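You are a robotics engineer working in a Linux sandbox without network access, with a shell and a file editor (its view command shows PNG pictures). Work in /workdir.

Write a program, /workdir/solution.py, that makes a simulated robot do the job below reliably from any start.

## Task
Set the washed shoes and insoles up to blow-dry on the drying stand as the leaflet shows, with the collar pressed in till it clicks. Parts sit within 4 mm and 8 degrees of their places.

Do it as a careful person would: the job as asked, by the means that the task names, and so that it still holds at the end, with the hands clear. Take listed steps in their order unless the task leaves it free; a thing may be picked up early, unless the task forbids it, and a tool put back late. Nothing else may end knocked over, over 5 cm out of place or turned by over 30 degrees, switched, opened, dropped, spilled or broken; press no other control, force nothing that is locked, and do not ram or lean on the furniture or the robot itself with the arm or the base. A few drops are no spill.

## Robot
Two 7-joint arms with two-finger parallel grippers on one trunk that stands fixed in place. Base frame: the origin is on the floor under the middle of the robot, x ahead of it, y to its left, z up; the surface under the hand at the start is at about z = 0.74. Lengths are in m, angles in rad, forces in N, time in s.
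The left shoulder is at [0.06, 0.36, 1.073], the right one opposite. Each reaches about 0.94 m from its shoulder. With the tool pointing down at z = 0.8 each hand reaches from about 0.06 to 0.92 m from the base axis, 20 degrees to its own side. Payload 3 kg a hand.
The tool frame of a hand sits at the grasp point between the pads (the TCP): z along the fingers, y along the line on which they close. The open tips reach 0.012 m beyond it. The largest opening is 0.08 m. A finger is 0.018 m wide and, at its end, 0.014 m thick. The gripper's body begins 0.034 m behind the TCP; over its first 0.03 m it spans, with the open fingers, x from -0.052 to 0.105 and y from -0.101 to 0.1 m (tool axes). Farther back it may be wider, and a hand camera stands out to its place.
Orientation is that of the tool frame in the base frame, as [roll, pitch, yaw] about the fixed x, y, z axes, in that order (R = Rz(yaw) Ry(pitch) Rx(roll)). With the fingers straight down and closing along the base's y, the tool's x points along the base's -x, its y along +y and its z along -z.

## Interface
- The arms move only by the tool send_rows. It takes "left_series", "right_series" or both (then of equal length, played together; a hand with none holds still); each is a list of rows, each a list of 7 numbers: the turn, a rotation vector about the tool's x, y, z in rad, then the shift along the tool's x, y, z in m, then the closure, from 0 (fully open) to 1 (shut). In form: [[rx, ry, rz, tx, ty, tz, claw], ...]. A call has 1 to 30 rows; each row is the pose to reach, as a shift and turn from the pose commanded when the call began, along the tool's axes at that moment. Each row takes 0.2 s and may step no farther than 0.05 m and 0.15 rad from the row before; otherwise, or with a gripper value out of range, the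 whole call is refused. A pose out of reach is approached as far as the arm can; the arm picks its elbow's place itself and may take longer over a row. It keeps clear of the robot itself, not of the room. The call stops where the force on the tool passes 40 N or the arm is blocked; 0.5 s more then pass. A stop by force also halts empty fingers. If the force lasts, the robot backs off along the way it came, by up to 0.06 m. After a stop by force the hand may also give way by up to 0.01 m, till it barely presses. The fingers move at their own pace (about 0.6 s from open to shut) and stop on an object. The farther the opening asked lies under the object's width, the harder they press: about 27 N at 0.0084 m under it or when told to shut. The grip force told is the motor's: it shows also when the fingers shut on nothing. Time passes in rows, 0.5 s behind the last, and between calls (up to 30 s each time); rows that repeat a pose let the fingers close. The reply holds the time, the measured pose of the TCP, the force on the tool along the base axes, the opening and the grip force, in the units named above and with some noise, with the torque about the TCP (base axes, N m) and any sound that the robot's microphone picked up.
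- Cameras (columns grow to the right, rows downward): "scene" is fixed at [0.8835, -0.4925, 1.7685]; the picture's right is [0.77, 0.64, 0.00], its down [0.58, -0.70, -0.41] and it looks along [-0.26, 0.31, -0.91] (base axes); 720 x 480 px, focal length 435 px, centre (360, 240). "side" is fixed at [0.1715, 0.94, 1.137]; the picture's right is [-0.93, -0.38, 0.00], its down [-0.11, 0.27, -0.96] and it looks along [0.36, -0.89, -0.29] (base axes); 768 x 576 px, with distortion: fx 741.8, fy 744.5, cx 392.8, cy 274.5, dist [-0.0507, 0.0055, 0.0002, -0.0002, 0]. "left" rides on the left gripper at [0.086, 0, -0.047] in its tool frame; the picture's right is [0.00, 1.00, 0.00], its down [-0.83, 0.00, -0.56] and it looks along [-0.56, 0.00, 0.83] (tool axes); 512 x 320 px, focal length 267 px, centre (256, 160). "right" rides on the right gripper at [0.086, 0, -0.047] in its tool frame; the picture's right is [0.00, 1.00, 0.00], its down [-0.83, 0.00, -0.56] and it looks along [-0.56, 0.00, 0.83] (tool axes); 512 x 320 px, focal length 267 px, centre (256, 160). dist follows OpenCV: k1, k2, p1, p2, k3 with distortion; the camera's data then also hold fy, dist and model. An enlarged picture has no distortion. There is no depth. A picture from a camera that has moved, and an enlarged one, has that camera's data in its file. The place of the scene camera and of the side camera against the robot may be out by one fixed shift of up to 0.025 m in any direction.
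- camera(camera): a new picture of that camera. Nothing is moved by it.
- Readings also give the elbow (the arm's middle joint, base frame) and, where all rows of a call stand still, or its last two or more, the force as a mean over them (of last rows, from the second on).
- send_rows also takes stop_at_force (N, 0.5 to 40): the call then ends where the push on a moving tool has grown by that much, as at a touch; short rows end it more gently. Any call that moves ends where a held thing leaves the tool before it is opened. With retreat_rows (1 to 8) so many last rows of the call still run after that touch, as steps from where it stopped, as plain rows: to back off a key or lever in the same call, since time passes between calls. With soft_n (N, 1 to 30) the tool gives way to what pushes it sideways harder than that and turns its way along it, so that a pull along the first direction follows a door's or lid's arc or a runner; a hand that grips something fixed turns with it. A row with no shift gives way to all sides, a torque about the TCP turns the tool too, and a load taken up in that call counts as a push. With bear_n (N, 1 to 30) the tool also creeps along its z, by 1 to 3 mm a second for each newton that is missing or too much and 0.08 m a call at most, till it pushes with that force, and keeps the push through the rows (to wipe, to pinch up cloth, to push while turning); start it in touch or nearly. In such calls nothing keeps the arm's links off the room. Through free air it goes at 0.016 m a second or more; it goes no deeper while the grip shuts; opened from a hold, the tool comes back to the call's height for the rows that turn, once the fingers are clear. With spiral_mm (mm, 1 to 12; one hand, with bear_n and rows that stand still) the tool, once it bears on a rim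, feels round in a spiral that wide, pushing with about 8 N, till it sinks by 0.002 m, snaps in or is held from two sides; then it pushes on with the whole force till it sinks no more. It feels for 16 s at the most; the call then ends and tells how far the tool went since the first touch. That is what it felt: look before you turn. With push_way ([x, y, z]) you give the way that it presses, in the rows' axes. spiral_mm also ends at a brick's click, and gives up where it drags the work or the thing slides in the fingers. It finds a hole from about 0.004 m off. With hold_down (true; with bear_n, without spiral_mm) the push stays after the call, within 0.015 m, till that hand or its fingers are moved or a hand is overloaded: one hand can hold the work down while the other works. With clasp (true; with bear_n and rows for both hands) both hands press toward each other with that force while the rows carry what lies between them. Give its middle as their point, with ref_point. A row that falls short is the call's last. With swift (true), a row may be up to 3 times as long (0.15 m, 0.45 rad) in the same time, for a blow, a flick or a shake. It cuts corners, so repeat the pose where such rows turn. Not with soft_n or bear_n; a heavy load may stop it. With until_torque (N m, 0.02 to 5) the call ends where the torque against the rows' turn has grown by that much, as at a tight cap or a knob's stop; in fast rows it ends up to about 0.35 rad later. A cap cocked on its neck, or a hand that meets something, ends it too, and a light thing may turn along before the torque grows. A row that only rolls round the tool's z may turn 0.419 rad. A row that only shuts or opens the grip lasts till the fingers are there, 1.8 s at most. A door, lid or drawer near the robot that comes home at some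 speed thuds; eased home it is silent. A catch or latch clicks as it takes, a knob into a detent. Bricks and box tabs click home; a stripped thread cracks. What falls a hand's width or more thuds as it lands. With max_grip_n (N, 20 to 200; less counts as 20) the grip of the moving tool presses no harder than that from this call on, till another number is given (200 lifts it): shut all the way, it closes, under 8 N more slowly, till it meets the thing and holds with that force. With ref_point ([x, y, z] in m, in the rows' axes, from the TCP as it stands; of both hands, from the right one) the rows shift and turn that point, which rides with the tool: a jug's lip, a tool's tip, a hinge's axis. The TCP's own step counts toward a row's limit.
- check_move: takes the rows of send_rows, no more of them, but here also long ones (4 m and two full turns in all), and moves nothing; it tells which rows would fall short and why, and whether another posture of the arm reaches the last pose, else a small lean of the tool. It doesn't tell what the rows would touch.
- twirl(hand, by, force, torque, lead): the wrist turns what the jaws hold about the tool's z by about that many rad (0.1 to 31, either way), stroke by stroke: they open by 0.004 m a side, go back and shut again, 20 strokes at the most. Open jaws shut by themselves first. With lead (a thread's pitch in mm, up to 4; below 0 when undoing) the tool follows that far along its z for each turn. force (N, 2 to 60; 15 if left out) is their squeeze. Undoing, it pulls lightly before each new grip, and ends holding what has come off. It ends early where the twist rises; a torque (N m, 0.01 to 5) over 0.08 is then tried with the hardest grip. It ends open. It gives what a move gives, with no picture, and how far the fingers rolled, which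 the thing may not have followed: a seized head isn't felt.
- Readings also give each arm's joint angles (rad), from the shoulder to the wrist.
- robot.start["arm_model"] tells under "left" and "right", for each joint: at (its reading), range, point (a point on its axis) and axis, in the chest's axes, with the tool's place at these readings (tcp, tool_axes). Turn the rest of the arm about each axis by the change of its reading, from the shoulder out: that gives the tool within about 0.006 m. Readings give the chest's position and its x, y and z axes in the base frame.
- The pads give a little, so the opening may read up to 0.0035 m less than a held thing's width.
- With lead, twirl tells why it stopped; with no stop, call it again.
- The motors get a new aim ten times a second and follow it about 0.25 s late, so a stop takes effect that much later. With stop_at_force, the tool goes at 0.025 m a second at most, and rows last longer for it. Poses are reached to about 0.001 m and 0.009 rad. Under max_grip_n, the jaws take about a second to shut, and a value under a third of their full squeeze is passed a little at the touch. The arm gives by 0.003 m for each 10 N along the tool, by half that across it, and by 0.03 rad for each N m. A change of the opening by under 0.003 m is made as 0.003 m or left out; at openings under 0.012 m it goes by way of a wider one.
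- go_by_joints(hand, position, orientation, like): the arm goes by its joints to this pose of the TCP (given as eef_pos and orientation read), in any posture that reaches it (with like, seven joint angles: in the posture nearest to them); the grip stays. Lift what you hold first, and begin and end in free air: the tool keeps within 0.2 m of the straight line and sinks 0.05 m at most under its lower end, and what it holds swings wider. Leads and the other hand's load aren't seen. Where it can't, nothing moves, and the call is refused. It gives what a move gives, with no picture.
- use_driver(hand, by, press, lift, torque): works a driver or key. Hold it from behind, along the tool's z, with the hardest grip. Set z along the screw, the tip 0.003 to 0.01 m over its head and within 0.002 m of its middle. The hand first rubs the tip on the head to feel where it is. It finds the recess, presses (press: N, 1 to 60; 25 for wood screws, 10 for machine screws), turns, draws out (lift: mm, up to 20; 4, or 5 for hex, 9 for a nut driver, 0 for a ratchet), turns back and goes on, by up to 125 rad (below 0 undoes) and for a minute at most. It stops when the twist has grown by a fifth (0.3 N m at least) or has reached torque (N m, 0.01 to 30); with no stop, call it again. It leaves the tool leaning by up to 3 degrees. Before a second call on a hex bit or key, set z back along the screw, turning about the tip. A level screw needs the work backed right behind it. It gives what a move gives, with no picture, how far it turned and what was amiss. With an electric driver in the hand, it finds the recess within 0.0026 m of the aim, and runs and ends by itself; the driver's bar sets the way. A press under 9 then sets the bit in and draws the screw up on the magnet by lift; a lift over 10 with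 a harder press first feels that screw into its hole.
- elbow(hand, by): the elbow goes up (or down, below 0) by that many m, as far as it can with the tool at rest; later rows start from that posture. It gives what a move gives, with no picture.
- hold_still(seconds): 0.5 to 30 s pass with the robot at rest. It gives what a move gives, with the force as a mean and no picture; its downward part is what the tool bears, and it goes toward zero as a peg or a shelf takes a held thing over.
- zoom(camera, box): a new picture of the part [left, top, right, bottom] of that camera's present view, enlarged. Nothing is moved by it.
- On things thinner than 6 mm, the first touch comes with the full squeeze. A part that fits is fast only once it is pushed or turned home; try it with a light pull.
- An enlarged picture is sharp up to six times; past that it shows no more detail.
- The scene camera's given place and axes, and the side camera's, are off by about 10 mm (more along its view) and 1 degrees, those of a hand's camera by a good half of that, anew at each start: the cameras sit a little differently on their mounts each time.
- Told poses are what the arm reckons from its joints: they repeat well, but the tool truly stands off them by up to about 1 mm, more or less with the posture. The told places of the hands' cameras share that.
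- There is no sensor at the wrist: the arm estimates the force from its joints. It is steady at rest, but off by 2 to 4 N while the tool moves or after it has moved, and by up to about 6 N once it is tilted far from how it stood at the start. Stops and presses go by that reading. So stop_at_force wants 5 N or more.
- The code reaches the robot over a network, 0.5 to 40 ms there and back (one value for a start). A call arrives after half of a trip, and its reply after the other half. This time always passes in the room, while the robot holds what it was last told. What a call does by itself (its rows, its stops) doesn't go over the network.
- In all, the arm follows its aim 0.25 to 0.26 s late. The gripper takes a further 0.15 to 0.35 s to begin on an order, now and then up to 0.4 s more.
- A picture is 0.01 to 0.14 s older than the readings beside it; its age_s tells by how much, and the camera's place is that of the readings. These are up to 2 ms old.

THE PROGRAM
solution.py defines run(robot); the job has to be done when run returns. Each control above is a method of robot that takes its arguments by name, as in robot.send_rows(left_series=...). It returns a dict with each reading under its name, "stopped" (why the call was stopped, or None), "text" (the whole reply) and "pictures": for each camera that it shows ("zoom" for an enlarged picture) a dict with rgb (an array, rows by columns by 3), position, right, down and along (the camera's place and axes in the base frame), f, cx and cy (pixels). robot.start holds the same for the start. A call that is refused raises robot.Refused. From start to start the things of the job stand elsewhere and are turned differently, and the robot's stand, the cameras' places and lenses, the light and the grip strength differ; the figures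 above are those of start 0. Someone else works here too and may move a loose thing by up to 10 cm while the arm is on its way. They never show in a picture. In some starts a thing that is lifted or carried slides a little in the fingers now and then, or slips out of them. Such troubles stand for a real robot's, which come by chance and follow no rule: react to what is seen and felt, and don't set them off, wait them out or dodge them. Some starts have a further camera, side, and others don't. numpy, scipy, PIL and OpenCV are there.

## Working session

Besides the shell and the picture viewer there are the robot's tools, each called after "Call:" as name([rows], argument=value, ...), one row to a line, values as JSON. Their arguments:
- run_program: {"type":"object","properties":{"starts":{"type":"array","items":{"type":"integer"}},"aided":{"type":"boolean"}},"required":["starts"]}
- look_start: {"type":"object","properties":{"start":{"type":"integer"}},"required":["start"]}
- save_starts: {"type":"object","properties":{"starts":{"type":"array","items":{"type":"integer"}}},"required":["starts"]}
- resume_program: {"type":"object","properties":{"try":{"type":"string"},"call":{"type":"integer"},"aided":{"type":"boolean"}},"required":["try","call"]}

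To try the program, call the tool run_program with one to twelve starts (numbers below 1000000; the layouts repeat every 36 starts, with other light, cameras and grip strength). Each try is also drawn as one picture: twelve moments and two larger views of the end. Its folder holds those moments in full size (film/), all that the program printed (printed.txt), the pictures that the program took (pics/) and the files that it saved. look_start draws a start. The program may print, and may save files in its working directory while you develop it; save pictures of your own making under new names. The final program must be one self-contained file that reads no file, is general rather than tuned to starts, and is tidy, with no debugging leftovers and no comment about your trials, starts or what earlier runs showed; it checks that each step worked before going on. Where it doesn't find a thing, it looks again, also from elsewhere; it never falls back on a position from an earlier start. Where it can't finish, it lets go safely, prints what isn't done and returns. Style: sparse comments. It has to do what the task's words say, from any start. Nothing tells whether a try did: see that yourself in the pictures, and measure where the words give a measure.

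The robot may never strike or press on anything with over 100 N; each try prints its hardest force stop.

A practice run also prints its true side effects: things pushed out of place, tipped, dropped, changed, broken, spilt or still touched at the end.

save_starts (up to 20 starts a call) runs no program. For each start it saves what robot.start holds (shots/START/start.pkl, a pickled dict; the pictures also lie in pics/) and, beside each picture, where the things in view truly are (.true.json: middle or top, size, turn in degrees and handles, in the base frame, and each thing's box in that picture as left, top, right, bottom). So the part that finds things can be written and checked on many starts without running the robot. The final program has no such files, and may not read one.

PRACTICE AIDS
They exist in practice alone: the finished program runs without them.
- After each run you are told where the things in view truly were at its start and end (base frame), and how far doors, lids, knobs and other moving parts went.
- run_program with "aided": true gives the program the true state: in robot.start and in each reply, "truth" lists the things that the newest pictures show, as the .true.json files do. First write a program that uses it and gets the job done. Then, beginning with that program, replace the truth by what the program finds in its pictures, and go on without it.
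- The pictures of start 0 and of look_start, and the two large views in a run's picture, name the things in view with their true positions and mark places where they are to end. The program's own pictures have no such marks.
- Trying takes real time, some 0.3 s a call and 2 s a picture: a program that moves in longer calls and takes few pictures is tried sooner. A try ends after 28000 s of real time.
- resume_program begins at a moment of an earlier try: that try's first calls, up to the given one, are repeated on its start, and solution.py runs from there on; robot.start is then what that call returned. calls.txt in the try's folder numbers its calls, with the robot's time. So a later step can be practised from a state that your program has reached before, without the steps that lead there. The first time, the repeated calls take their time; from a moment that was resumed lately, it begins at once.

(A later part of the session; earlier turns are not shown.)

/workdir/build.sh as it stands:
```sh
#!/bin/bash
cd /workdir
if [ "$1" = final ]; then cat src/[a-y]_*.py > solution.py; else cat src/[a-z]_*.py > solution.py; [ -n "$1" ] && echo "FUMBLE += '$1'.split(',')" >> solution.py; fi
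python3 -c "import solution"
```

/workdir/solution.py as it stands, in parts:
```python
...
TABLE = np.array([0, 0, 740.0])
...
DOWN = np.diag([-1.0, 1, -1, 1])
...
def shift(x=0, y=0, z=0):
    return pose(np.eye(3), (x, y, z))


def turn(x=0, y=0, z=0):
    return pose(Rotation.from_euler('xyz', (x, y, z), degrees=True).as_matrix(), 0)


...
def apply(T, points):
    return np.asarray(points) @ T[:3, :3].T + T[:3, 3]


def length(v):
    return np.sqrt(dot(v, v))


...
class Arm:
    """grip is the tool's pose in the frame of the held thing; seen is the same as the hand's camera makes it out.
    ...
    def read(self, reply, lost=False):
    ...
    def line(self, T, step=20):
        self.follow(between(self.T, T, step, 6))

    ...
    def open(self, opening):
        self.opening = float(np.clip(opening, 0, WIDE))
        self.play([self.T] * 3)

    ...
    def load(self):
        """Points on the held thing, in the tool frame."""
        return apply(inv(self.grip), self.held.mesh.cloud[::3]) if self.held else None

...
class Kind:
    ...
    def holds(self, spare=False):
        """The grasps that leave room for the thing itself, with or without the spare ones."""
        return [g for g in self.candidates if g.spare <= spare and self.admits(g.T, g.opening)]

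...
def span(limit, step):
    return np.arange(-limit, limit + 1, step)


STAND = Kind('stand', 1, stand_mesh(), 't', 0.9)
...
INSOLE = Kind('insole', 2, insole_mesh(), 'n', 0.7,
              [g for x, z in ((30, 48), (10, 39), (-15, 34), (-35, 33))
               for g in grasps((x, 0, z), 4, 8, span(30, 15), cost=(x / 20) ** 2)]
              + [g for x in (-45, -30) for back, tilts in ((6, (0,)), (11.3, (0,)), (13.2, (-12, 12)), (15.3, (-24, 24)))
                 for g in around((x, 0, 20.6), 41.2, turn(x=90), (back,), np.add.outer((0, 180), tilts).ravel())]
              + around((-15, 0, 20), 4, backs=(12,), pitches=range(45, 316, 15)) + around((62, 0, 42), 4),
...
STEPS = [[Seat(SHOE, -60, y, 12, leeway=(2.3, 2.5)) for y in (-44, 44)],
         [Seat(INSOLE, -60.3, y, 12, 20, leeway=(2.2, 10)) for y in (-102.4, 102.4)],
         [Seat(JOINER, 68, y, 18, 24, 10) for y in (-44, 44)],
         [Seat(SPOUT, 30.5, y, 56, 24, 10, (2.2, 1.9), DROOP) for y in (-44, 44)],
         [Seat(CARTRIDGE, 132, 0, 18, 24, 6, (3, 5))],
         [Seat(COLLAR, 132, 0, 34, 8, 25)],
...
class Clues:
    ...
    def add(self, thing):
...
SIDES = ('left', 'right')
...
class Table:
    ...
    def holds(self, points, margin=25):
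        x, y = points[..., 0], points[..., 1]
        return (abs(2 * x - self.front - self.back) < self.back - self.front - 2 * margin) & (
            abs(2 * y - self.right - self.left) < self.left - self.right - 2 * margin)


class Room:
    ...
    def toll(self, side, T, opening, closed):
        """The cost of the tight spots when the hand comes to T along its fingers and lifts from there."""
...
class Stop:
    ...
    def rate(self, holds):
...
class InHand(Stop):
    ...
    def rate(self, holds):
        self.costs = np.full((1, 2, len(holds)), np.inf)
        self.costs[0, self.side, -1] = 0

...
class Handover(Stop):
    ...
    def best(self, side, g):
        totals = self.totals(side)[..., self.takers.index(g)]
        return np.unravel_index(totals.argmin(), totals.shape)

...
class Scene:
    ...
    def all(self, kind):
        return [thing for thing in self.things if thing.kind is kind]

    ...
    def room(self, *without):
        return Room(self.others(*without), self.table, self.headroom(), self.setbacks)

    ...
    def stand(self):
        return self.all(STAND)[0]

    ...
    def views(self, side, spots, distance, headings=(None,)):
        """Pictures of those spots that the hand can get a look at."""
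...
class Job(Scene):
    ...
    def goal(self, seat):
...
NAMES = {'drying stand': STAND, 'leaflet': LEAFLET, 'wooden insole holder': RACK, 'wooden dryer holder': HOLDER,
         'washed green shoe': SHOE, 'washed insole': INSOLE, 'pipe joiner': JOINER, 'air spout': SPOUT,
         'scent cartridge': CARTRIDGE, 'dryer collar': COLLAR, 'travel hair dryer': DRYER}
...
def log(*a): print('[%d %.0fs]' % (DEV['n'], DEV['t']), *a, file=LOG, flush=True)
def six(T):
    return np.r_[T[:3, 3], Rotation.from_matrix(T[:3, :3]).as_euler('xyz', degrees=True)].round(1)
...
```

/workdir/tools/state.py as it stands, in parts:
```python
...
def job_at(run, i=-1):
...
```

```bash
cd /workdir; cat tmp/iy.py; ./py tmp/iy.py | tail -70; grep -n -iE "insole|MISHAP" runs/043_start37/log.txt | cut -c1-180 | head -70
```

```text
import glob,re
for d in sorted(glob.glob('runs/04[0-9]_*')+glob.glob('runs/039_*')):
    try: L=open(d+'/log.txt').read().split('\n')
    except Exception: continue
    g=put=None; ac=[]; touch=''
    for i,l in enumerate(L):
        if 'TAKE' in l: g=l.split('grasp')[1].split(']')[0].replace('[','').split() if 'insole' in l else None; ac=[]
        if not g: continue
        if 'PUT' in l: put=l.split('PUT')[1].split(']')[0].replace('[','').split()
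        if 'across' in l: ac.append(l.split('insole')[1].split(']')[0].replace('[','').split())
        if 'touch: left' in l: touch=l.split()[-1]
        if 'placed' in l:
            p=l.split('placed')[1].split(']')[0].replace('[','').split()
            print(d[5:].replace('start',''),'x',p[0].rjust(5),'g',g[0],g[4],g[5],'z',put[2],'lean',put[3],'touch',touch,'ac',[(a[1],a[5]) for a in ac][-2:])
039_57 x  -3.3 g 30. -15. 180. z 12. lean 3. touch -1.5 ac [('4.9', '-0.4')]
039_57 x  -0.4 g 30. 15. 180. z 12.1 lean 6. touch 0.6 ac [('-7.6', '-0.7'), ('7.3', '0.4')]
041_43 x   1.9 g -15. -15. 0. z 22.2 lean 12. touch -0.4 ac [('1.7', '0.1'), ('-0.', '-0.3')]
041_43 x   1.1 g 10. -15. 0. z 12.1 lean 6. touch -0.1 ac [('-1.2', '0.2'), ('0.1', '0.2')]
041_46 x    1. g -15. 0. 0. z 12.1 lean 6. touch 0.3 ac [('-0.6', '-0.3'), ('-0.8', '-0.3')]
041_46 x   0.5 g -15. 0. 0. z 12.1 lean -6. touch 0.6 ac [('1.3', '0.'), ('0.1', '-0.')]
041_48 x   0.5 g -15. -15. 0. z 22.2 lean 12. touch 0.5 ac [('-0.6', '0.2'), ('1.4', '-0.3')]
041_48 x    0. g 10. 0. 0. z 12.1 lean 6. touch -0.1 ac []
041_49 x   1.4 g -15. 0. 0. z 18.8 lean 9. touch 0.7 ac [('1.9', '-0.3'), ('-0.3', '0.')]
041_49 x  -0.4 g -15. 0. 0. z 12.1 lean -6. touch 1.9 ac [('-0.3', '-0.4'), ('-0.7', '-0.5')]
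041_55 x  -0.4 g 10. 15. 0. z 12.1 lean -6. touch 1.1 ac [('0.4', '0.'), ('-0.1', '-0.1')]
041_55 x  -0.6 g 30. 0. 0. z 12.1 lean 6. touch 0.0 ac [('-0.5', '-0.2'), ('0.5', '-0.')]
041_57 x  -0.1 g -15. 0. 0. z 12.1 lean -6. touch 1.6 ac [('-2.6', '-0.3'), ('0.3', '-0.2')]
041_57 x   1.5 g 10. 0. 0. z 12.1 lean 6. touch 2.1 ac [('2.', '0.2'), ('1.', '0.1')]
042_36 x  -0.7 g -15. 15. 180. z 12. lean 3. touch 0.5 ac [('0.9', '0.3'), ('1.1', '0.4')]
042_36 x  -0.4 g -15. 0. 0. z 12.1 lean -6. touch -0.1 ac [('-1.6', '-0.'), ('-0.1', '-0.')]
042_37 x  -1.7 g 30. 0. 0. z 18.8 lean 9. touch 0.6 ac [('-1.7', '0.2'), ('0.2', '-0.')]
042_38 x   0.1 g -15. -15. 0. z 18.8 lean 9. touch 0.6 ac [('-2.4', '0.3'), ('1.5', '-0.8')]
042_38 x  -0.6 g 30. 0. 0. z 12.1 lean 6. touch 0.6 ac [('-1.5', '-0.9'), ('1.2', '0.5')]
042_39 x   0.4 g -15. 0. 0. z 12.1 lean -6. touch 17.8 ac [('-0.', '-0.2'), ('0.3', '-0.2')]
042_39 x   3.4 g 10. 0. 0. z 12.1 lean 6. touch -0.3 ac [('2.4', '-0.1'), ('0.1', '0.1')]
042_39 x   0.7 g 30. 15. 0. z 12. lean 3. touch 0.6 ac [('1.8', '-0.1')]
042_40 x   1.7 g -15. -15. 0. z 12.1 lean 6. touch 0.3 ac [('-0.9', '-0.2'), ('-0.4', '-0.4')]
042_40 x   0.2 g -15. -15. 0. z 12.1 lean 6. touch 0.6 ac [('-0.3', '-0.3'), ('-0.9', '-0.5')]
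042_41 x   0.7 g -15. -15. 0. z 12. lean -3. touch 0.2 ac [('-0.2', '-0.2'), ('-0.7', '-0.3')]
042_41 x    1. g 10. 0. 0. z 12.1 lean 6. touch 0.6 ac [('-0.6', '-0.'), ('-1.1', '-0.1')]
042_42 x   0.4 g -35. 0. 0. z 22.2 lean 12. touch 0.5 ac [('-1.7', '0.7'), ('0.3', '-0.4')]
042_42 x    1. g 10. 0. 0. z 12.1 lean 6. touch 0.2 ac [('-1.6', '-0.1'), ('0.2', '0.1')]
042_44 x  -1.6 g -15. 0. 0. z 12.1 lean -6. touch 1.0 ac [('0.5', '-0.5'), ('0.4', '-0.5')]
042_44 x   -1. g 10. 0. 0. z 12.1 lean 6. touch 0.3 ac [('-1.9', '-0.3'), ('0.3', '-0.1')]
042_45 x  -1.2 g -15. 0. 0. z 12. lean -0. touch 0.1 ac [('0.2', '0.1'), ('0.6', '0.2')]
042_45 x   1.9 g 10. 0. 0. z 12.1 lean 6. touch -0.3 ac [('1.4', '0.'), ('0.3', '0.1')]
042_47 x  -0.9 g -15. 0. 0. z 12.1 lean -6. touch 2.4 ac [('-1.1', '-0.3'), ('0.2', '-0.1')]
042_47 x   1.1 g 10. 0. 0. z 12.1 lean 6. touch 0.6 ac [('-0.3', '-0.1'), ('-0.6', '-0.1')]
042_50 x   0.3 g -15. 0. 0. z 12. lean -3. touch 0.3 ac [('-2.6', '-0.3'), ('0.2', '0.')]
042_50 x  -2.2 g 10. 0. 0. z 12.1 lean 6. touch 0.4 ac [('-0.3', '-0.5'), ('-0.7', '-0.6')]
042_50 x  -0.1 g 30. 15. 0. z 12. lean 3. touch -0.2 ac [('1.2', '-0.4')]
042_55 x  -0.3 g 10. 15. 0. z 12.1 lean -6. touch -0.2 ac [('0.5', '-0.3'), ('1.1', '-0.5')]
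042_55 x    0. g 30. 0. 0. z 12.1 lean 6. touch -0.5 ac [('1.4', '-0.2'), ('-0.2', '-0.')]
043_37 x  -5.2 g -15. 0. 0. z 18.8 lean 9. touch 0.8 ac [('0.3', '0.'), ('-0.3', '0.1')]
043_37 x   1.7 g 10. 0. 0. z 12.1 lean 6. touch -0.1 ac [('0.8', '-0.4'), ('0.7', '-0.3')]
043_37 x  -0.7 g 30. 15. 0. z 12. lean 3. touch 0.8 ac [('-1.', '-0.3')]
043_43 x  -2.3 g -15. -15. 0. z 18.8 lean 9. touch 0.9 ac [('1.3', '0.'), ('0.2', '-0.1')]
043_43 x   0.7 g -15. 0. 0. z 12.1 lean 6. touch -0.4 ac [('-0.5', '-0.2'), ('0.2', '-0.3')]
043_46 x   0.2 g -15. 0. 0. z 12.1 lean 6. touch 0.3 ac [('-1.4', '-0.2'), ('0.1', '0.')]
043_46 x   1.3 g 10. 0. 0. z 12.1 lean -6. touch 1.5 ac [('0.2', '-0.1'), ('-0.6', '-0.')]
043_48 x  -2.8 g -15. -15. 0. z 18.8 lean 9. touch 1.9 ac [('-0.9', '0.6'), ('1.2', '-0.4')]
043_48 x  -2.9 g -15. 30. 180. z 18.8 lean 9. touch 1.3 ac [('1.8', '-0.2')]
043_48 x  -0.1 g 10. 0. 0. z 12.1 lean 6. touch 0.4 ac [('-1.2', '-0.4'), ('1.2', '0.1')]
043_49 x  -0.6 g -15. 0. 0. z 12.1 lean 6. touch 0.1 ac [('0.9', '-0.3'), ('1.', '-0.4')]
043_49 x   0.4 g -15. 0. 0. z 12.1 lean -6. touch 0.4 ac [('0.1', '-0.2'), ('1.', '-0.4')]
043_50 x  -0.5 g -15. 0. 0. z 12.1 lean -6. touch 0.4 ac [('-1.6', '-0.3'), ('0.9', '0.')]
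043_50 x  -1.4 g 10. 0. 0. z 12.1 lean 6. touch 1.5 ac [('-0.1', '-0.8'), ('-0.1', '-0.7')]
043_52 x  -1.1 g -15. 0. 0. z 12.1 lean 6. touch -0.1 ac [('0.2', '0.2'), ('-0.3', '0.3')]
043_52 x  -1.6 g 30. 15. 0. z 12. lean -0. touch 0.4 ac [('0.6', '0.4'), ('-0.1', '-0.1')]
043_53 x  -1.3 g -15. 0. 0. z 12. lean -3. touch 0.3 ac [('0.7', '-0.4'), ('1.', '-0.7')]
043_53 x   1.8 g 10. 0. 0. z 12.1 lean 6. touch 0.7 ac [('3.4', '-0.2'), ('0.4', '0.2')]
043_53 x  -0.9 g -15. 15. 180. z 12. lean 3. touch 0.2 ac [('-0.3', '-0.1')]
043_54 x  -2.4 g -15. 0. 0. z 12.1 lean -6. touch 3.2 ac [('-0.', '-0.'), ('0.3', '-0.')]
043_54 x  -2.2 g -15. -15. 0. z 12. lean -3. touch 0.4 ac [('-0.1', '-0.7')]
043_54 x   1.1 g 10. 0. 0. z 12.1 lean 6. touch -0.6 ac [('0.6', '-0.3'), ('0.3', '0.1')]
043_56 x   0.4 g 30. 15. 0. z 12. lean 3. touch -0.4 ac [('-1.', '-0.2'), ('0.', '-0.1')]
043_56 x   0.3 g 30. 15. 0. z 12. lean 3. touch 0.0 ac [('1.8', '-0.1')]
043_58 x   -1. g -15. 0. 0. z 12.1 lean -6. touch 1.8 ac [('-0.2', '-0.3'), ('-0.3', '-0.3')]
043_58 x   2.6 g 10. 0. 0. z 12.1 lean 6. touch 0.1 ac [('3.2', '-0.'), ('-0.', '0.1')]
043_58 x  -0.5 g 30. 15. 0. z 12. lean 3. touch 0.1 ac [('0.3', '0.1')]
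043_58 x   1.3 g 10. 0. 0. z 12.1 lean 6. touch -0.9 ac [('-6.7', '16.7'), ('0.6', '-0.7')]
043_58 x   0.3 g -15. 15. 180. z 12. lean 3. touch -0.4 ac [('1.6', '0.4'), ('-0.1', '0.1')]
043_59 x    0. g -15. 0. 0. z 12.1 lean -6. touch 0.8 ac []
043_59 x   0.1 g 10. 0. 0. z 12.1 lean 6. touch 2.0 ac [('0.6', '-0.'), ('1.2', '0.')]
10:[35 46s] find insole rack 1.24 [784.7 293.9   0.    0.    0.  -93.4]
13:[35 46s] find insole 1.4 [765.5 295.6  10.    3.9  -0.  -93.1]
14:[35 46s] find insole 1.2 [805.5 292.   10.    4.5  -0.  -93. ]
72:[119 167s] plan insole 28.8 1 Stop
73:[119 167s] TAKE left insole grasp [-15.   0.  34.   0.   0.   0.] opening 20 tool [805.7 307.3  44.    0.    0.  -92.9]
74:[122 191s]  fit insole 1 q 0.96 [802.3 292.5  10.    0.3  -0.1 -94.1] moved 2.6 4.3
75:[124 192s]  fit insole 1 q 0.97 [802.2 292.5  10.   -0.3  -0.1 -94.2] moved 0.1 0.6
77:[131 200s]  grip insole q 1.00 delta [ 0.  -0.1  0.   0.   0.  -0. ]
83:[141 214s] across insole 0.91 [ 0.3 -0.   0.   0.   0.   0. ] truth-est [-0.  -0.3  0. ] tilt 9/9
87:[148 219s] across insole 0.95 [-0.3  0.  -0.3 -0.   0.1  0. ] truth-est [ 0.1  0.1 -0.1] tilt 9/9
94:[158 228s]  fit insole 2 q 0.68 [782.8  13.7  12.    3.8  -0.  -93.3] moved 4.3 3.9
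95:[158 228s]  fit insole 2 q 0.91 [782.8  14.7  12.    4.7   0.  -93.7] moved 5.2 0.3
97:[158 228s] plan insole inf 0 []
98:[158 228s] plan insole 15.4 1 Stop
100:[162 253s] TAKE left insole grasp [10.  0. 39.  0.  0.  0.] opening 20 tool [764.4 284.4  49.    0.    0.  -93.1]
101:[165 258s]  fit insole 1 q 0.80 [762.8 294.6  10.    1.   -0.  -95.1] moved 2.2 3.5
102:[167 259s]  fit insole 1 q 0.85 [762.6 294.6  10.    0.6  -0.  -95. ] moved 0.1 0.4
103:[167 259s]  fit insole 1 q 0.97 [762.4 294.6  10.1   5.1   0.  -94.2] moved 0.7 0.9
105:[174 267s]  grip insole q 1.00 delta [ 0.  -0.1  0.   0.   0.  -0. ]
110:[184 283s] across insole 0.9 [ 0.8 -0.   0.1  0.  -0.4 -0. ] truth-est [-0.4  0.1  0. ] tilt 6/6
114:[191 290s] across insole 0.89 [ 0.7  0.   0.   0.  -0.3 -0. ] truth-est [-0.2  0.4  0.5] tilt 6/6
122:[201 302s]  fit insole 2 q 0.49 [578.   20.5  12.    2.    0.  -94.7] moved 2.1 2.3
123:[201 302s]  fit insole 2 q 0.81 [574.4  21.2  12.1  -0.1  -0.1 -94.7] moved 4.4 5.2
125:[201 302s] plan insole 17.5 1 Stop
126:[205 317s] TAKE left insole grasp [30.  0. 48.  0. 15.  0.] opening 20 tool [572.   -8.7  60.1  -0.   15.  -94.7]
127:[207 318s]  fit insole 1 q 0.91 [578.8  20.8  12.1   4.9  -0.1 -93.6] moved 4.4 5.1
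128:[209 320s]  fit insole 1 q 0.95 [579.   20.8  12.1   5.   -0.1 -93.5] moved 0.2 0.1
130:[216 328s]  grip insole q 1.00 delta [ 0.  -0.1  0.   0.   0.  -0. ]
135:[224 338s] across insole 0.85 [-1.   0.  -0.8 -0.  -0.3 -0. ] truth-est [0.8 0.1 0.4] tilt 0/0
143:[234 348s]  fit insole 2 q 0.53 [576.2  23.8  11.9  -2.   -0.1 -96. ] moved 2.6 3.0
144:[234 348s]  fit insole 2 q 0.81 [577.1  23.2  12.    2.4  -0.  -94.4] moved 1.9 2.7
343:[531 727s]  fit insole 3 q 0.93 [579.2  21.9  12.1   5.2  -0.  -93.4] moved 3.1 3.0
344:[531 727s]  fit insole 2 q 0.83 [783.7  14.2  12.    5.5  -0.  -93.5] moved 0.8 0.8
350:[534 736s] END insole [0.6 5.2]
351:[534 736s] END insole [4.8 5.5]
361:[534 736s] TRUE insole [ 1.5 -1.   0.8] 0.0 5
362:[534 736s] TRUE insole [-4.7 -2.7  0.8] 0.0 5
```

```bash
cd /workdir; cat tools/off.py; cat tmp/p37.py; sed -n '/def insole_mesh/,/^def /p' src/a_geometry.py; sed -n '/def stand_mesh/,/^def /p' src/a_geometry.py; sed -n '/def shoe_mesh/,/^def /p' src/a_geometry.py; sed -n 78,96p runs/043_start37/log.txt | cut -c1-200; ls shots
```

```text
import sys; sys.path.insert(0,'/workdir')
import pickle,warnings; warnings.filterwarnings('ignore')
import solution as S
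from solution import *
S.log=lambda *a: print(*a)
BYNAME={k.name:k for k in NAMES.values()}
class FArm: pass
def load(run,sel=lambda d:True,mount='last'):
    D=pickle.load(open(f'/workdir/runs/{run}/views.pkl','rb')); arms={}
    for side in SIDES:
        a=arms[side]=FArm(); a.side=side; a.held=None
        ms=[d['mount'] for d in D if d['side']==side]; a.mount=ms[-1] if mount=='last' and ms else np.eye(4)
    for side in SIDES:
        p=arms[side].partner=FArm(); p.T=shift(z=-5000); p.gap=80
    V=[]
    for i,d in enumerate(D):
        d['i']=i
        if not sel(d): continue
        a=arms[d['side']]; a.T=d['T']; a.gap=d['gap']
        v=View(a,dict(rgb=cv2.imdecode(np.frombuffer(d['png'],np.uint8),1),f=d['f'],cx=d['cx'],cy=d['cy'])); v.d=d; V.append(v)
    return arms,V
def things_of(v): return [Thing(BYNAME[n],T.copy()) for n,T,h in v.d['things']]
from tools.state import *
D=pickle.load(open('runs/042_start37/views.pkl','rb')); i=[k for k,d in enumerate(D) if d['n']>214][0]
job=job_at('042_start37',i)
t=min(job.all(INSOLE),key=lambda t:t.T[0,3]); print(six(t.T), [six(s.T) for s in job.all(SHOE)], six(job.stand.T))
seat=STEPS[1][0]
print(job.plan(t,job.goal(seat))[0])
room=job.room(t)
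for g in INSOLE.holds():
    out=[]
    for lean in (-6,-3,0,3):
        P=t.level@shift(z=10)@turn(x=lean)@shift(z=-10); T=P@g.T
        out.append('%d:'%lean+','.join('%s%.0f'%('' if INSOLE.admits(inv(t.T)@T,o-1.5) else 'x',room.gap('left',T,o)) for o in (11,15,20)))
    print(six(g.T@DOWN),'%.1f %.1f'%(strain('left',T),strain('right',T)),' '.join(out))
def insole_mesh():
    outline = [(-79.9, 9.2), (-69.1, 1.3), (-55, 0), (30, 0), (44.8, 3.6), (59.4, 10.9), (70.9, 22), (78.5, 33.7),
               (82.7, 43), (78.2, 54.1), (68.1, 60.5), (56, 62.5), (39.9, 60.7), (22, 55.9), (-1.7, 44.1),
               (-28, 41.1), (-52, 41.2), (-68, 38), (-80.5, 28.3), (-83, 18)]
    return Mesh(moved(prism(outline, (-1.95, 1.95), 'n'), turn(x=90)))


def joiner_mesh():
def stand_mesh():
    a = np.arange(9) * np.pi / 8
    widths = (0, 19.1, 28, 28.8, 30.7, 36.3, 32.2, 18.6, 0)
    sole = mirrored(np.c_[0 * a, widths, 0 * a], 48)
    sole[:, 0] = 93.75 * np.cos(np.arange(48) * np.pi / 24)
    corners = np.array([(168, -70, 0), (168, 70, 0), (48, 70, 0), (48, -70, 0), (168, -70, 0)])
    box = np.roll(np.vstack([np.linspace(a, b, 6, endpoint=False) for a, b in zip(corners, corners[1:])]), -3, 0)
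    well = lathe([(23, 42), (23, 18.1), (0, 18.1)], '', 132)[0]
    parts = [block(0, 0, 170, 115, (0, 12), 'w'), ([box + z * UP for z in (12, 18, 42)] + well, 'kttkk'),
             block(-164, 0, 1.5, 80.5, (12, 33), 'w')]
    parts += [block(-55.4, y, 84.9, 1.7, (12, 17), 'w') for y in (-88, 0, 88)]
    for side in (-1, 1):
        parts.append(lathe([(10.25, 42.05), (0, 42.05)], 'k', 68, side * 44))
        parts.append(([k * sole + (-62.25, side * 44.3, 12.3) for k in (1, 0)], 'f'))
        parts += slot(side * 102.4, 12, (-15.3, -110.6), (30.9, -151.8), 'w')
    return Mesh(*parts)


def shoe_mesh():
def shoe_mesh():
    rings = [mirrored(np.transpose(ring)) for ring in (
        ((89.9, 83, 64.1, 34.9, 5.1, -34.9, -63.3, -82.1, -89.1),
         (0, 18.1, 27.8, 28.1, 28.6, 31, 27.1, 14.2, 0), (0, 0, 0, 0, 0, 0, 0.5, 4, 6.5)),
        ((93.6, 85.7, 65.2, 35.1, 4.6, -35.8, -64, -83.9, -92.7),
         (0, 20.4, 29.6, 30, 29.9, 34, 28.7, 13.7, 0), (7.9, 7.6, 6.6, 8.4, 8.5, 9.6, 11.1, 16, 19.2)),
        ((87.9, 81.1, 63.9, 35.5, 2.2, -34, -64.6, -84.1, -90.2),
         (0, 16.4, 24.4, 25, 25.9, 31.4, 27.5, 15.2, 0), (22.6, 22.8, 23.4, 22, 19.7, 17.7, 18, 21.6, 24.3)),
        ((88.5, 82.2, 64.3, 38.7, 11.5, -30.1, -58.7, -80, -83.4),
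         (0, 16.8, 23.9, 25.1, 25.8, 28.8, 27.2, 13.2, 0), (38.6, 35.5, 36.1, 35, 37.1, 30.9, 26.2, 30.1, 26.7)),
        ((82.2, 76.1, 62.9, 39.4, 16.3, -4.8, -32, -45.8, -49.8),
         (0, 12.7, 19.9, 22.1, 23.3, 21.5, 17.7, 9.8, 0), (61.7, 63.3, 54.3, 49.9, 60.1, 51.9, 38.3, 36, 35)),
        ((79.9, 73.6, 62.3, 33.8, 16.8, -3.3, -29.9, -38.1, -41.9),
         (0, 11.5, 18.9, 18.7, 22.5, 19.6, 14.7, 8.4, 0), (66.3, 66, 58.2, 56.3, 67.1, 59, 45.4, 41.6, 41.8)))]
    mesh = Mesh(([np.zeros((32, 3)), *rings, np.tile((10, 0, 48), (32, 1))], 'wwwgggg'), crease=-2)
    ring, x = np.arange(len(mesh.colours)) // 32, mesh.middles[:, 0]
    mesh.colours[(ring >= 3) & (x > 62)] = 'y'
    mesh.colours[(ring >= 3) & (x < -68) | (ring >= 5)] = 'k'
    return mesh


def insole_mesh():
[131 200s] PUT [783.2  10.9  18.8   9.   -0.  -93.6] tool [779.   26.2  51.7   9.   -0.  -93.6] F [0.1 0.3 0.8]
[135 206s] base shown 198
[135 206s]  fit stand 1 q 0.89 [675.8 -43.4   0.   -0.   -0.  -93.6] moved 0.8 0.0
[140 214s]   unwind right None [ 0.64 -0.36 -0.4   2.76  0.8   0.25 -1.29] -> [ 0.33 -0.33 -0.08  2.73  1.    0.33 -1.43] off 0.4
[141 214s]  fit stand 1 q 0.87 [675.7 -44.2   0.   -0.   -0.  -93.6] moved 0.9 0.0
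[141 214s] across insole 0.91 [ 0.3 -0.   0.   0.   0.   0. ] truth-est [-0.  -0.3  0. ] tilt 9/9
[146 219s] base shown 117
[146 219s]  fit stand 1 q 0.91 [675.8 -42.8   0.   -0.   -0.  -93.7] moved 1.4 0.0
[148 219s]  fit stand 1 q 0.93 [675.8 -44.   -0.   -0.   -0.  -93.7] moved 1.2 0.0
[148 219s] across insole 0.95 [-0.3  0.  -0.3 -0.   0.1  0. ] truth-est [ 0.1  0.1 -0.1] tilt 9/9
[153 224s] touch: left 0.8
[153 224s] put: left 0.8
[154 226s]   open left 11 -> gap 10.6 F [0.6 1.  0. ] q [ 0.3   1.11  0.23  1.1  -0.36  0.82 -1.02]
[156 228s] base shown 298
[156 228s]  fit stand 1 q 0.90 [675.7 -42.6  -0.   -0.   -0.  -93.7] moved 1.4 0.1
[158 228s]  fit stand 1 q 0.95 [675.6 -43.9  -0.   -0.   -0.  -93.7] moved 1.3 0.0
[158 228s]  fit insole 2 q 0.68 [782.8  13.7  12.    3.8  -0.  -93.3] moved 4.3 3.9
[158 228s]  fit insole 2 q 0.91 [782.8  14.7  12.    4.7   0.  -93.7] moved 5.2 0.3
[158 228s] placed [-5.2  0.8  0.   4.7  0.   0. ] [5.2 4.7] truth-est [ 0.  -0.2  0.9] tilt 5/5
0
1
10
11
12
13
14
15
16
17
18
19
2
20
21
22
23
3
4
5
6
7
8
9
```

```bash
cd /workdir; sed -n 150,160p runs/043_start37/calls.txt | cut -c1-200; cat > tmp/exp_tail.py <<'EOF'

def run(robot):
    arm = Arm(robot, 'left'); arm.partner = Arm(robot, 'right'); arm.opening = 0
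    def truth(tag):
        r = robot.camera(camera='scene'); T = r['truth']
        st = [t for t in T if NAMES[t['name']] is STAND][0]
        B = shift(*(np.array(st['centre']) * 1000 - TABLE - (0, 0, 21))) @ turn(z=st['yaw'])
        want = apply(B @ STEPS[1][1].local, INSOLE.mesh.centre)
        T = T + robot.camera(camera='right')['truth']
        c = min(((np.array(t['centre']) * 1000 - TABLE - want) @ B[:3, :3] for t in T if NAMES[t['name']] is INSOLE), key=length)
        t = min((t for t in T if NAMES[t['name']] is INSOLE), key=lambda t: length(np.array(t['centre']) * 1000 - TABLE - want))
        print(tag, c.round(1), t['tilt'], 'stand', (np.array(st['centre']) * 1000).round(1), st['yaw'], 'F', arm.force, six(arm.T @ DOWN))
    truth('held')
    VARIANT
    truth('before release')
    arm.open(11); truth('released')
    arm.line(arm.T @ shift(z=-85), 12); truth('away')
EOF
./build.sh; cp solution.py tmp/dev.py
mk(){ cp tmp/dev.py solution.py; sed "s|VARIANT|$1|" tmp/exp_tail.py >> solution.py; }
mk "print(arm.feel(shift(z=-10) @ arm.T, 10))"; tail -8 solution.py
```

```text
150 220.7 s send_rows
151 221.6 s send_rows
152 222.5 s send_rows
153 224.4 s send_rows
154 226.0 s send_rows
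155 228.1 s send_rows
156 228.1 s camera
157 228.2 s camera
158 228.2 s zoom
159 247.5 s send_rows
160 250.0 s send_rows
        c = min(((np.array(t['centre']) * 1000 - TABLE - want) @ B[:3, :3] for t in T if NAMES[t['name']] is INSOLE), key=length)
        t = min((t for t in T if NAMES[t['name']] is INSOLE), key=lambda t: length(np.array(t['centre']) * 1000 - TABLE - want))
        print(tag, c.round(1), t['tilt'], 'stand', (np.array(st['centre']) * 1000).round(1), st['yaw'], 'F', arm.force, six(arm.T @ DOWN))
    truth('held')
    print(arm.feel(shift(z=-10) @ arm.T, 10))
    truth('before release')
    arm.open(11); truth('released')
    arm.line(arm.T @ shift(z=-85), 12); truth('away')
```

Call:
resume_program(try="043_start37", call=153, aided=true)

```text
start 37: the program ran to its end; ended at 229 s after 11 calls; force stops 0; side effects: none; picture: runs/044_start37/film.png
truly, at the start (base frame, m): drying stand middle [0.676, -0.043, 0.761], turned -94.0 degrees; washed green shoe middle [0.442, 0.276, 0.774], turned 86.0 degrees; washed insole middle [0.764, 0.294, 0.782], turned -93.0 degrees; pipe joiner middle [0.627, -0.291, 0.771], turned 7.0 degrees; air spout middle [0.588, -0.534, 0.768], turned -28.0 degrees; washed green shoe middle [0.639, 0.277, 0.774], turned -63.0 degrees; washed insole middle [0.804, 0.292, 0.782], turned -93.0 degrees; pipe joiner middle [0.45, -0.309, 0.771], turned 118.0 degrees; air spout middle [0.467, -0.064, 0.768], turned 178.0 degrees; scent cartridge middle [0.538, -0.296, 0.751], turned 53.0 degrees; travel hair dryer middle [0.765, -0.454, 0.761], turned 96.0 degrees; dryer collar middle [0.591, -0.429, 0.76], turned -85.0 degrees; wooden dryer holder middle [0.738, -0.29, 0.758], turned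 -90.0 degrees; wooden insole holder middle [0.785, 0.293, 0.76], turned -93.0 degrees
truly, at the end (base frame, m): drying stand middle [0.676, -0.043, 0.761], turned -94.0 degrees; washed green shoe middle [0.637, 0.019, 0.786], turned -94.0 degrees; washed insole middle [0.76, 0.295, 0.782], turned -94.0 degrees; pipe joiner middle [0.627, -0.291, 0.771], turned 7.0 degrees; air spout middle [0.588, -0.534, 0.768], turned -28.0 degrees; washed green shoe middle [0.721, 0.012, 0.786], turned -94.0 degrees; washed insole middle [0.78, 0.01, 0.784], turned -94.0 degrees; pipe joiner middle [0.45, -0.309, 0.771], turned 118.0 degrees; air spout middle [0.467, -0.064, 0.768], turned 178.0 degrees; scent cartridge middle [0.538, -0.296, 0.751], turned 53.0 degrees; travel hair dryer middle [0.765, -0.454, 0.761], turned 96.0 degrees; dryer collar middle [0.591, -0.429, 0.76], turned -85.0 degrees; leaflet middle [0.917, -0.04, 0.873], turned -90.0 degrees; wooden insole holder middle [0.782, 0.293, 0.76], turned -94.0 degrees; wooden dryer holder middle [0.738, -0.29, 0.758], turned -90.0 degrees
held [-0.5 -4.4  6.8] 9 stand [676. -43. 761.] -94.0 F [0.9 1.5 1.1] [778.6  25.8  52.6   8.8   0.3 -93.6]
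True
before release [ 0.4 -3.3  4.8] 8 stand [676. -43. 761.] -94.0 F [ 2.4  0.1 -0.4] [779.6  25.4  49.4   8.5   0.1 -93.6]
released [ 0.3 -2.4  0.8] 5 stand [676. -43. 761.] -94.0 F [ 0.5  0.8 -0.4] [778.4  25.9  49.5   8.9  -0.1 -93.6]
away [ 0.3 -2.4  0.8] 5 stand [676. -43. 761.] -94.0 F [ 1.   1.4 -0.5] [765.9  26.4 133.7   9.   -0.1 -93.6]
```

```bash
cd /workdir; mk(){ cp tmp/dev.py solution.py; sed "s|VARIANT|$1|" tmp/exp_tail.py >> solution.py; }; mk "pass"
```

```text
(no output)
```

Call:
resume_program(try="043_start37", call=153, aided=true)

```text
start 37: the program ran to its end; ended at 228 s after 10 calls; force stops 0; side effects: none; picture: runs/045_start37/film.png
truly, at the start (base frame, m): drying stand middle [0.676, -0.043, 0.761], turned -94.0 degrees; washed green shoe middle [0.442, 0.276, 0.774], turned 86.0 degrees; washed insole middle [0.764, 0.294, 0.782], turned -93.0 degrees; pipe joiner middle [0.627, -0.291, 0.771], turned 7.0 degrees; air spout middle [0.588, -0.534, 0.768], turned -28.0 degrees; washed green shoe middle [0.639, 0.277, 0.774], turned -63.0 degrees; washed insole middle [0.804, 0.292, 0.782], turned -93.0 degrees; pipe joiner middle [0.45, -0.309, 0.771], turned 118.0 degrees; air spout middle [0.467, -0.064, 0.768], turned 178.0 degrees; scent cartridge middle [0.538, -0.296, 0.751], turned 53.0 degrees; travel hair dryer middle [0.765, -0.454, 0.761], turned 96.0 degrees; dryer collar middle [0.591, -0.429, 0.76], turned -85.0 degrees; wooden dryer holder middle [0.738, -0.29, 0.758], turned -90.0 degrees; wooden insole holder middle [0.785, 0.293, 0.76], turned -93.0 degrees
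truly, at the end (base frame, m): drying stand middle [0.676, -0.043, 0.761], turned -94.0 degrees; washed green shoe middle [0.637, 0.019, 0.786], turned -94.0 degrees; washed insole middle [0.76, 0.295, 0.782], turned -94.0 degrees; pipe joiner middle [0.627, -0.291, 0.771], turned 7.0 degrees; air spout middle [0.588, -0.534, 0.768], turned -28.0 degrees; washed green shoe middle [0.723, 0.012, 0.786], turned -94.0 degrees; washed insole middle [0.78, 0.015, 0.784], turned -94.0 degrees; pipe joiner middle [0.45, -0.309, 0.771], turned 118.0 degrees; air spout middle [0.467, -0.064, 0.768], turned 178.0 degrees; scent cartridge middle [0.538, -0.296, 0.751], turned 53.0 degrees; travel hair dryer middle [0.765, -0.454, 0.761], turned 96.0 degrees; dryer collar middle [0.591, -0.429, 0.76], turned -85.0 degrees; leaflet middle [0.917, -0.04, 0.873], turned -90.0 degrees; wooden insole holder middle [0.782, 0.293, 0.76], turned -94.0 degrees; wooden dryer holder middle [0.738, -0.29, 0.758], turned -90.0 degrees
held [-0.5 -4.4  6.8] 9 stand [676. -43. 761.] -94.0 F [0.9 1.5 1.1] [778.6  25.8  52.6   8.8   0.3 -93.6]
before release [-0.5 -4.4  6.8] 9 stand [676. -43. 761.] -94.0 F [0.9 1.5 1.1] [778.6  25.8  52.6   8.8   0.3 -93.6]
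released [-4.7 -2.7  0.8] 5 stand [676. -43. 761.] -94.0 F [0.5 0.8 0. ] [778.3  25.7  52.1   8.8   0.3 -93.6]
away [-4.7 -2.7  0.8] 5 stand [676. -43. 761.] -94.0 F [ 2.3  2.  -0.2] [766.1  26.5 136.    8.8   0.3 -93.6]
```

```bash
cd /workdir; mk(){ cp tmp/dev.py solution.py; sed "s|VARIANT|$1|" tmp/exp_tail.py >> solution.py; }; mk "G = shift(-15, 0, 34) @ DOWN; H = shift(*apply(arm.T @ inv(G), (0, 0, 0))[:2], 12) @ turn(z=-93.6); T = H @ shift(y=-0.6) @ shift(z=10) @ turn(x=5.5) @ shift(z=-10) @ G; print(six(T @ DOWN), posture('left', T)[3], posture('left', arm.T)[3]); print(arm.feel(T, 10))"; cat > tmp/lean.py <<'EOF'
from tools.state import *
import glob
seen=set()
for run in sorted(glob.glob('runs/04[123]_*'),reverse=True):
    k=int(run.split('start')[1])%36
    if k in seen: continue
    try:
        L=open(run+'/log.txt').read().split('\n'); n=int([l for l in L if 'plan insole' in l][0].split()[0][1:])
        D=pickle.load(open(run+'/views.pkl','rb')); i=[j for j,d in enumerate(D) if d['n']<=n][-1]
    except Exception as e: continue
    seen.add(k); job=job_at(run[5:],i); job.lost=[]
    t=job.all(INSOLE)[0]; room=job.room(t)
    for seat in STEPS[1]:
        stop=job.goal(seat); holds=INSOLE.holds(); stop.rate(holds); best={}
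        for p,lean in enumerate(span(21,3)):
            if abs(lean)>12: continue
            c=[]
            for side in (0,1):
                for g in np.argsort(stop.costs[p,side])[:12]:
                    if np.isfinite(stop.costs[p,side,g]):
                        T=stop.poses[p]@holds[g].T
                        c.append((stop.costs[p,side,g]+holds[g].cost+min(room.toll(SIDES[side],T,20,4),1+room.toll(SIDES[side],T,11,4)),SIDES[side][0]))
            best[lean]=min(c,default=(np.inf,''))
        print(k,(job.stand.T@seat.local)[:2,3].round(),' '.join('%d:%s%.0f'%(l,b[1],b[0]) for l,b in best.items()))
EOF
cp solution.py tmp/exp_sol.py; cp tmp/dev.py solution.py; ./py tmp/lean.py; cp tmp/exp_sol.py solution.py
```

```text
23 [517. 182.] -12:l13 -9:l12 -6:l13 -3:l9 0:r6 3:r4 6:l3 9:l4 12:l6
23 [722. 186.] -12:l6 -9:l4 -6:l3 -3:l4 0:l5 3:l9 6:l14 9:l10 12:l12
22 [525.  80.] -12:r13 -9:r12 -6:r13 -3:r9 0:r6 3:r4 6:l3 9:l4 12:l6
22 [730.  80.] -12:l7 -9:l4 -6:l3 -3:l4 0:l5 3:l9 6:l13 9:l9 12:l12
20 [555. 127.] -12:l13 -9:l12 -6:r13 -3:r9 0:r6 3:r4 6:l3 9:l4 12:l6
20 [759. 138.] -12:l17 -9:l15 -6:linf -3:linf 0:l11 3:l9 6:l13 9:l9 12:l12
18 [495.  19.] -12:r13 -9:r12 -6:r13 -3:r9 0:r6 3:r4 6:l3 9:l4 12:l6
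18 [699.  14.] -12:l6 -9:l4 -6:l3 -3:l3 0:l4 3:r7 6:r12 9:l9 12:l12
17 [510.  83.] -12:r13 -9:r12 -6:r13 -3:r9 0:r6 3:r4 6:l3 9:l4 12:l6
17 [714.  71.] -12:l6 -9:l4 -6:l3 -3:l3 0:l4 3:l7 6:l12 9:l9 12:l11
16 [712. -17.] -12:r16 -9:r12 -6:r14 -3:r10 0:l6 3:l5 6:r4 9:r4 12:r6
16 [ 694. -221.] -12:r7 -9:r5 -6:r4 -3:r4 0:r5 3:r9 6:r13 9:r13 12:r13
14 [ 472. -161.] -12:l13 -9:l12 -6:l13 -3:l10 0:l6 3:l5 6:l4 9:r4 12:r6
14 [543.  31.] -12:l6 -9:l4 -6:l3 -3:l3 0:l5 3:l8 6:l14 9:l10 12:r12
13 [573. -26.] -12:l13 -9:l12 -6:r12 -3:r8 0:r5 3:r5 6:r3 9:r4 12:r6
13 [549. 178.] -12:l6 -9:l4 -6:l3 -3:r4 0:r5 3:l9 6:r13 9:r10 12:r12
12 [659.  64.] -12:l13 -9:l12 -6:l13 -3:l9 0:l6 3:r4 6:l3 9:l4 12:l6
12 [864.  82.] -12:inf -9:inf -6:inf -3:inf 0:inf 3:inf 6:linf 9:l16 12:l14
10 [ 646. -131.] -12:l14 -9:r11 -6:l13 -3:l8 0:l5 3:r4 6:r4 9:r4 12:r6
10 [592.  66.] -12:r6 -9:r4 -6:r3 -3:r4 0:r5 3:r9 6:r13 9:r10 12:r12
7 [652.  80.] -12:l13 -9:l12 -6:l13 -3:l9 0:l6 3:l4 6:l3 9:l4 12:l6
7 [857.  75.] -12:inf -9:inf -6:inf -3:inf 0:inf 3:inf 6:inf 9:l15 12:l13
1 [578.  24.] -12:r13 -9:r12 -6:r13 -3:r9 0:r6 3:r4 6:l3 9:l4 12:l6
1 [782.  11.] -12:rinf -9:linf -6:linf -3:linf 0:linf 3:linf 6:r15 9:r14 12:l12
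19 [ 559. -132.] -12:l13 -9:l12 -6:l13 -3:l9 0:l6 3:l5 6:l4 9:l4 12:l6
19 [620.  64.] -12:l6 -9:l4 -6:l3 -3:l3 0:l5 3:l8 6:r13 9:l10 12:l12
11 [480. -19.] -12:l13 -9:l12 -6:l14 -3:l10 0:l6 3:l5 6:r4 9:r4 12:l6
11 [503. 185.] -12:l6 -9:l4 -6:l3 -3:l4 0:r5 3:r8 6:r13 9:r10 12:r12
9 [520.  70.] -12:r12 -9:l10 -6:r11 -3:r8 0:r4 3:l3 6:l3 9:l4 12:l6
9 [725.  71.] -12:l7 -9:l5 -6:l3 -3:l3 0:l4 3:l8 6:l13 9:l10 12:l13
8 [611. 233.] -12:l13 -9:l12 -6:l13 -3:l9 0:l6 3:l4 6:l4 9:l5 12:l7
8 [616.  28.] -12:l7 -9:l5 -6:l4 -3:l4 0:l5 3:r9 6:r14 9:l13 12:l13
6 [685. 189.] -12:l13 -9:l12 -6:l13 -3:l9 0:l6 3:l4 6:l3 9:l4 12:l6
6 [890. 189.] -12:inf -9:inf -6:inf -3:inf 0:inf 3:inf 6:inf 9:inf 12:l15
5 [630. 184.] -12:l13 -9:l12 -6:l13 -3:l9 0:l6 3:l4 6:l3 9:l4 12:l6
5 [835. 187.] -12:inf -9:inf -6:inf -3:l6 0:l6 3:l9 6:l14 9:l10 12:l12
4 [639.   3.] -12:l13 -9:l12 -6:r13 -3:r9 0:r6 3:r4 6:l3 9:l4 12:l6
4 [841.  35.] -12:inf -9:inf -6:inf -3:inf 0:linf 3:l16 6:l18 9:l13 12:l14
3 [524. 112.] -12:l13 -9:r12 -6:r13 -3:r9 0:r6 3:r4 6:l3 9:l4 12:l6
3 [729. 118.] -12:l6 -9:l4 -6:l3 -3:l3 0:l5 3:l8 6:l13 9:l9 12:l11
2 [626.  27.] -12:l13 -9:l12 -6:r13 -3:r9 0:r6 3:r4 6:l3 9:l4 12:l6
2 [831.  24.] -12:inf -9:inf -6:inf -3:inf 0:inf 3:linf 6:l16 9:l12 12:l13
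0 [535.  93.] -12:l13 -9:r11 -6:l12 -3:l7 0:l5 3:l4 6:r4 9:r4 12:r6
0 [ 490. -106.] -12:l7 -9:l5 -6:r3 -3:l4 0:l5 3:l9 6:l13 9:r10 12:r13
21 [519. 124.] -12:l13 -9:l12 -6:r13 -3:r9 0:r6 3:r4 6:l3 9:l4 12:l6
21 [723. 114.] -12:l6 -9:l4 -6:l3 -3:l3 0:l5 3:l8 6:l13 9:l10 12:l12
```

Call:
resume_program(try="043_start37", call=153, aided=true)

```text
start 37: the program ran to its end; ended at 230 s after 11 calls; force stops 0; side effects: none; picture: runs/046_start37/film.png
truly, at the start (base frame, m): drying stand middle [0.676, -0.043, 0.761], turned -94.0 degrees; washed green shoe middle [0.442, 0.276, 0.774], turned 86.0 degrees; washed insole middle [0.764, 0.294, 0.782], turned -93.0 degrees; pipe joiner middle [0.627, -0.291, 0.771], turned 7.0 degrees; air spout middle [0.588, -0.534, 0.768], turned -28.0 degrees; washed green shoe middle [0.639, 0.277, 0.774], turned -63.0 degrees; washed insole middle [0.804, 0.292, 0.782], turned -93.0 degrees; pipe joiner middle [0.45, -0.309, 0.771], turned 118.0 degrees; air spout middle [0.467, -0.064, 0.768], turned 178.0 degrees; scent cartridge middle [0.538, -0.296, 0.751], turned 53.0 degrees; travel hair dryer middle [0.765, -0.454, 0.761], turned 96.0 degrees; dryer collar middle [0.591, -0.429, 0.76], turned -85.0 degrees; wooden dryer holder middle [0.738, -0.29, 0.758], turned -90.0 degrees; wooden insole holder middle [0.785, 0.293, 0.76], turned -93.0 degrees
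truly, at the end (base frame, m): drying stand middle [0.676, -0.043, 0.761], turned -94.0 degrees; washed green shoe middle [0.637, 0.019, 0.786], turned -94.0 degrees; washed insole middle [0.76, 0.295, 0.782], turned -94.0 degrees; pipe joiner middle [0.627, -0.291, 0.771], turned 7.0 degrees; air spout middle [0.588, -0.534, 0.768], turned -28.0 degrees; washed green shoe middle [0.722, 0.012, 0.786], turned -93.0 degrees; washed insole middle [0.78, 0.01, 0.784], turned -94.0 degrees; pipe joiner middle [0.45, -0.309, 0.771], turned 118.0 degrees; air spout middle [0.467, -0.064, 0.768], turned 178.0 degrees; scent cartridge middle [0.538, -0.296, 0.751], turned 53.0 degrees; travel hair dryer middle [0.765, -0.454, 0.761], turned 96.0 degrees; dryer collar middle [0.591, -0.429, 0.76], turned -85.0 degrees; leaflet middle [0.917, -0.04, 0.873], turned -90.0 degrees; wooden insole holder middle [0.782, 0.293, 0.76], turned -94.0 degrees; wooden dryer holder middle [0.738, -0.29, 0.758], turned -90.0 degrees
held [-0.5 -4.4  6.8] 9 stand [676. -43. 761.] -94.0 F [0.9 1.5 1.1] [778.6  25.8  52.6   8.8   0.3 -93.6]
[780.9  25.8  45.9   5.5   0.  -93.6] 694.2127468705393 682.1062986533906
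True
before release [ 0.3 -2.4  1.8] 6 stand [676. -43. 761.] -94.0 F [1.1 0.9 0.3] [780.3  24.7  47.2   6.1  -0.2 -93.6]
released [ 0.3 -2.4  0.8] 5 stand [676. -43. 761.] -94.0 F [ 0.3  1.  -0.4] [779.8  26.   47.4   6.7   0.  -93.6]
away [ 0.3 -2.4  0.8] 5 stand [676. -43. 761.] -94.0 F [1.8 1.7 0.2] [769.8  26.4 131.6   6.7   0.  -93.6]
```

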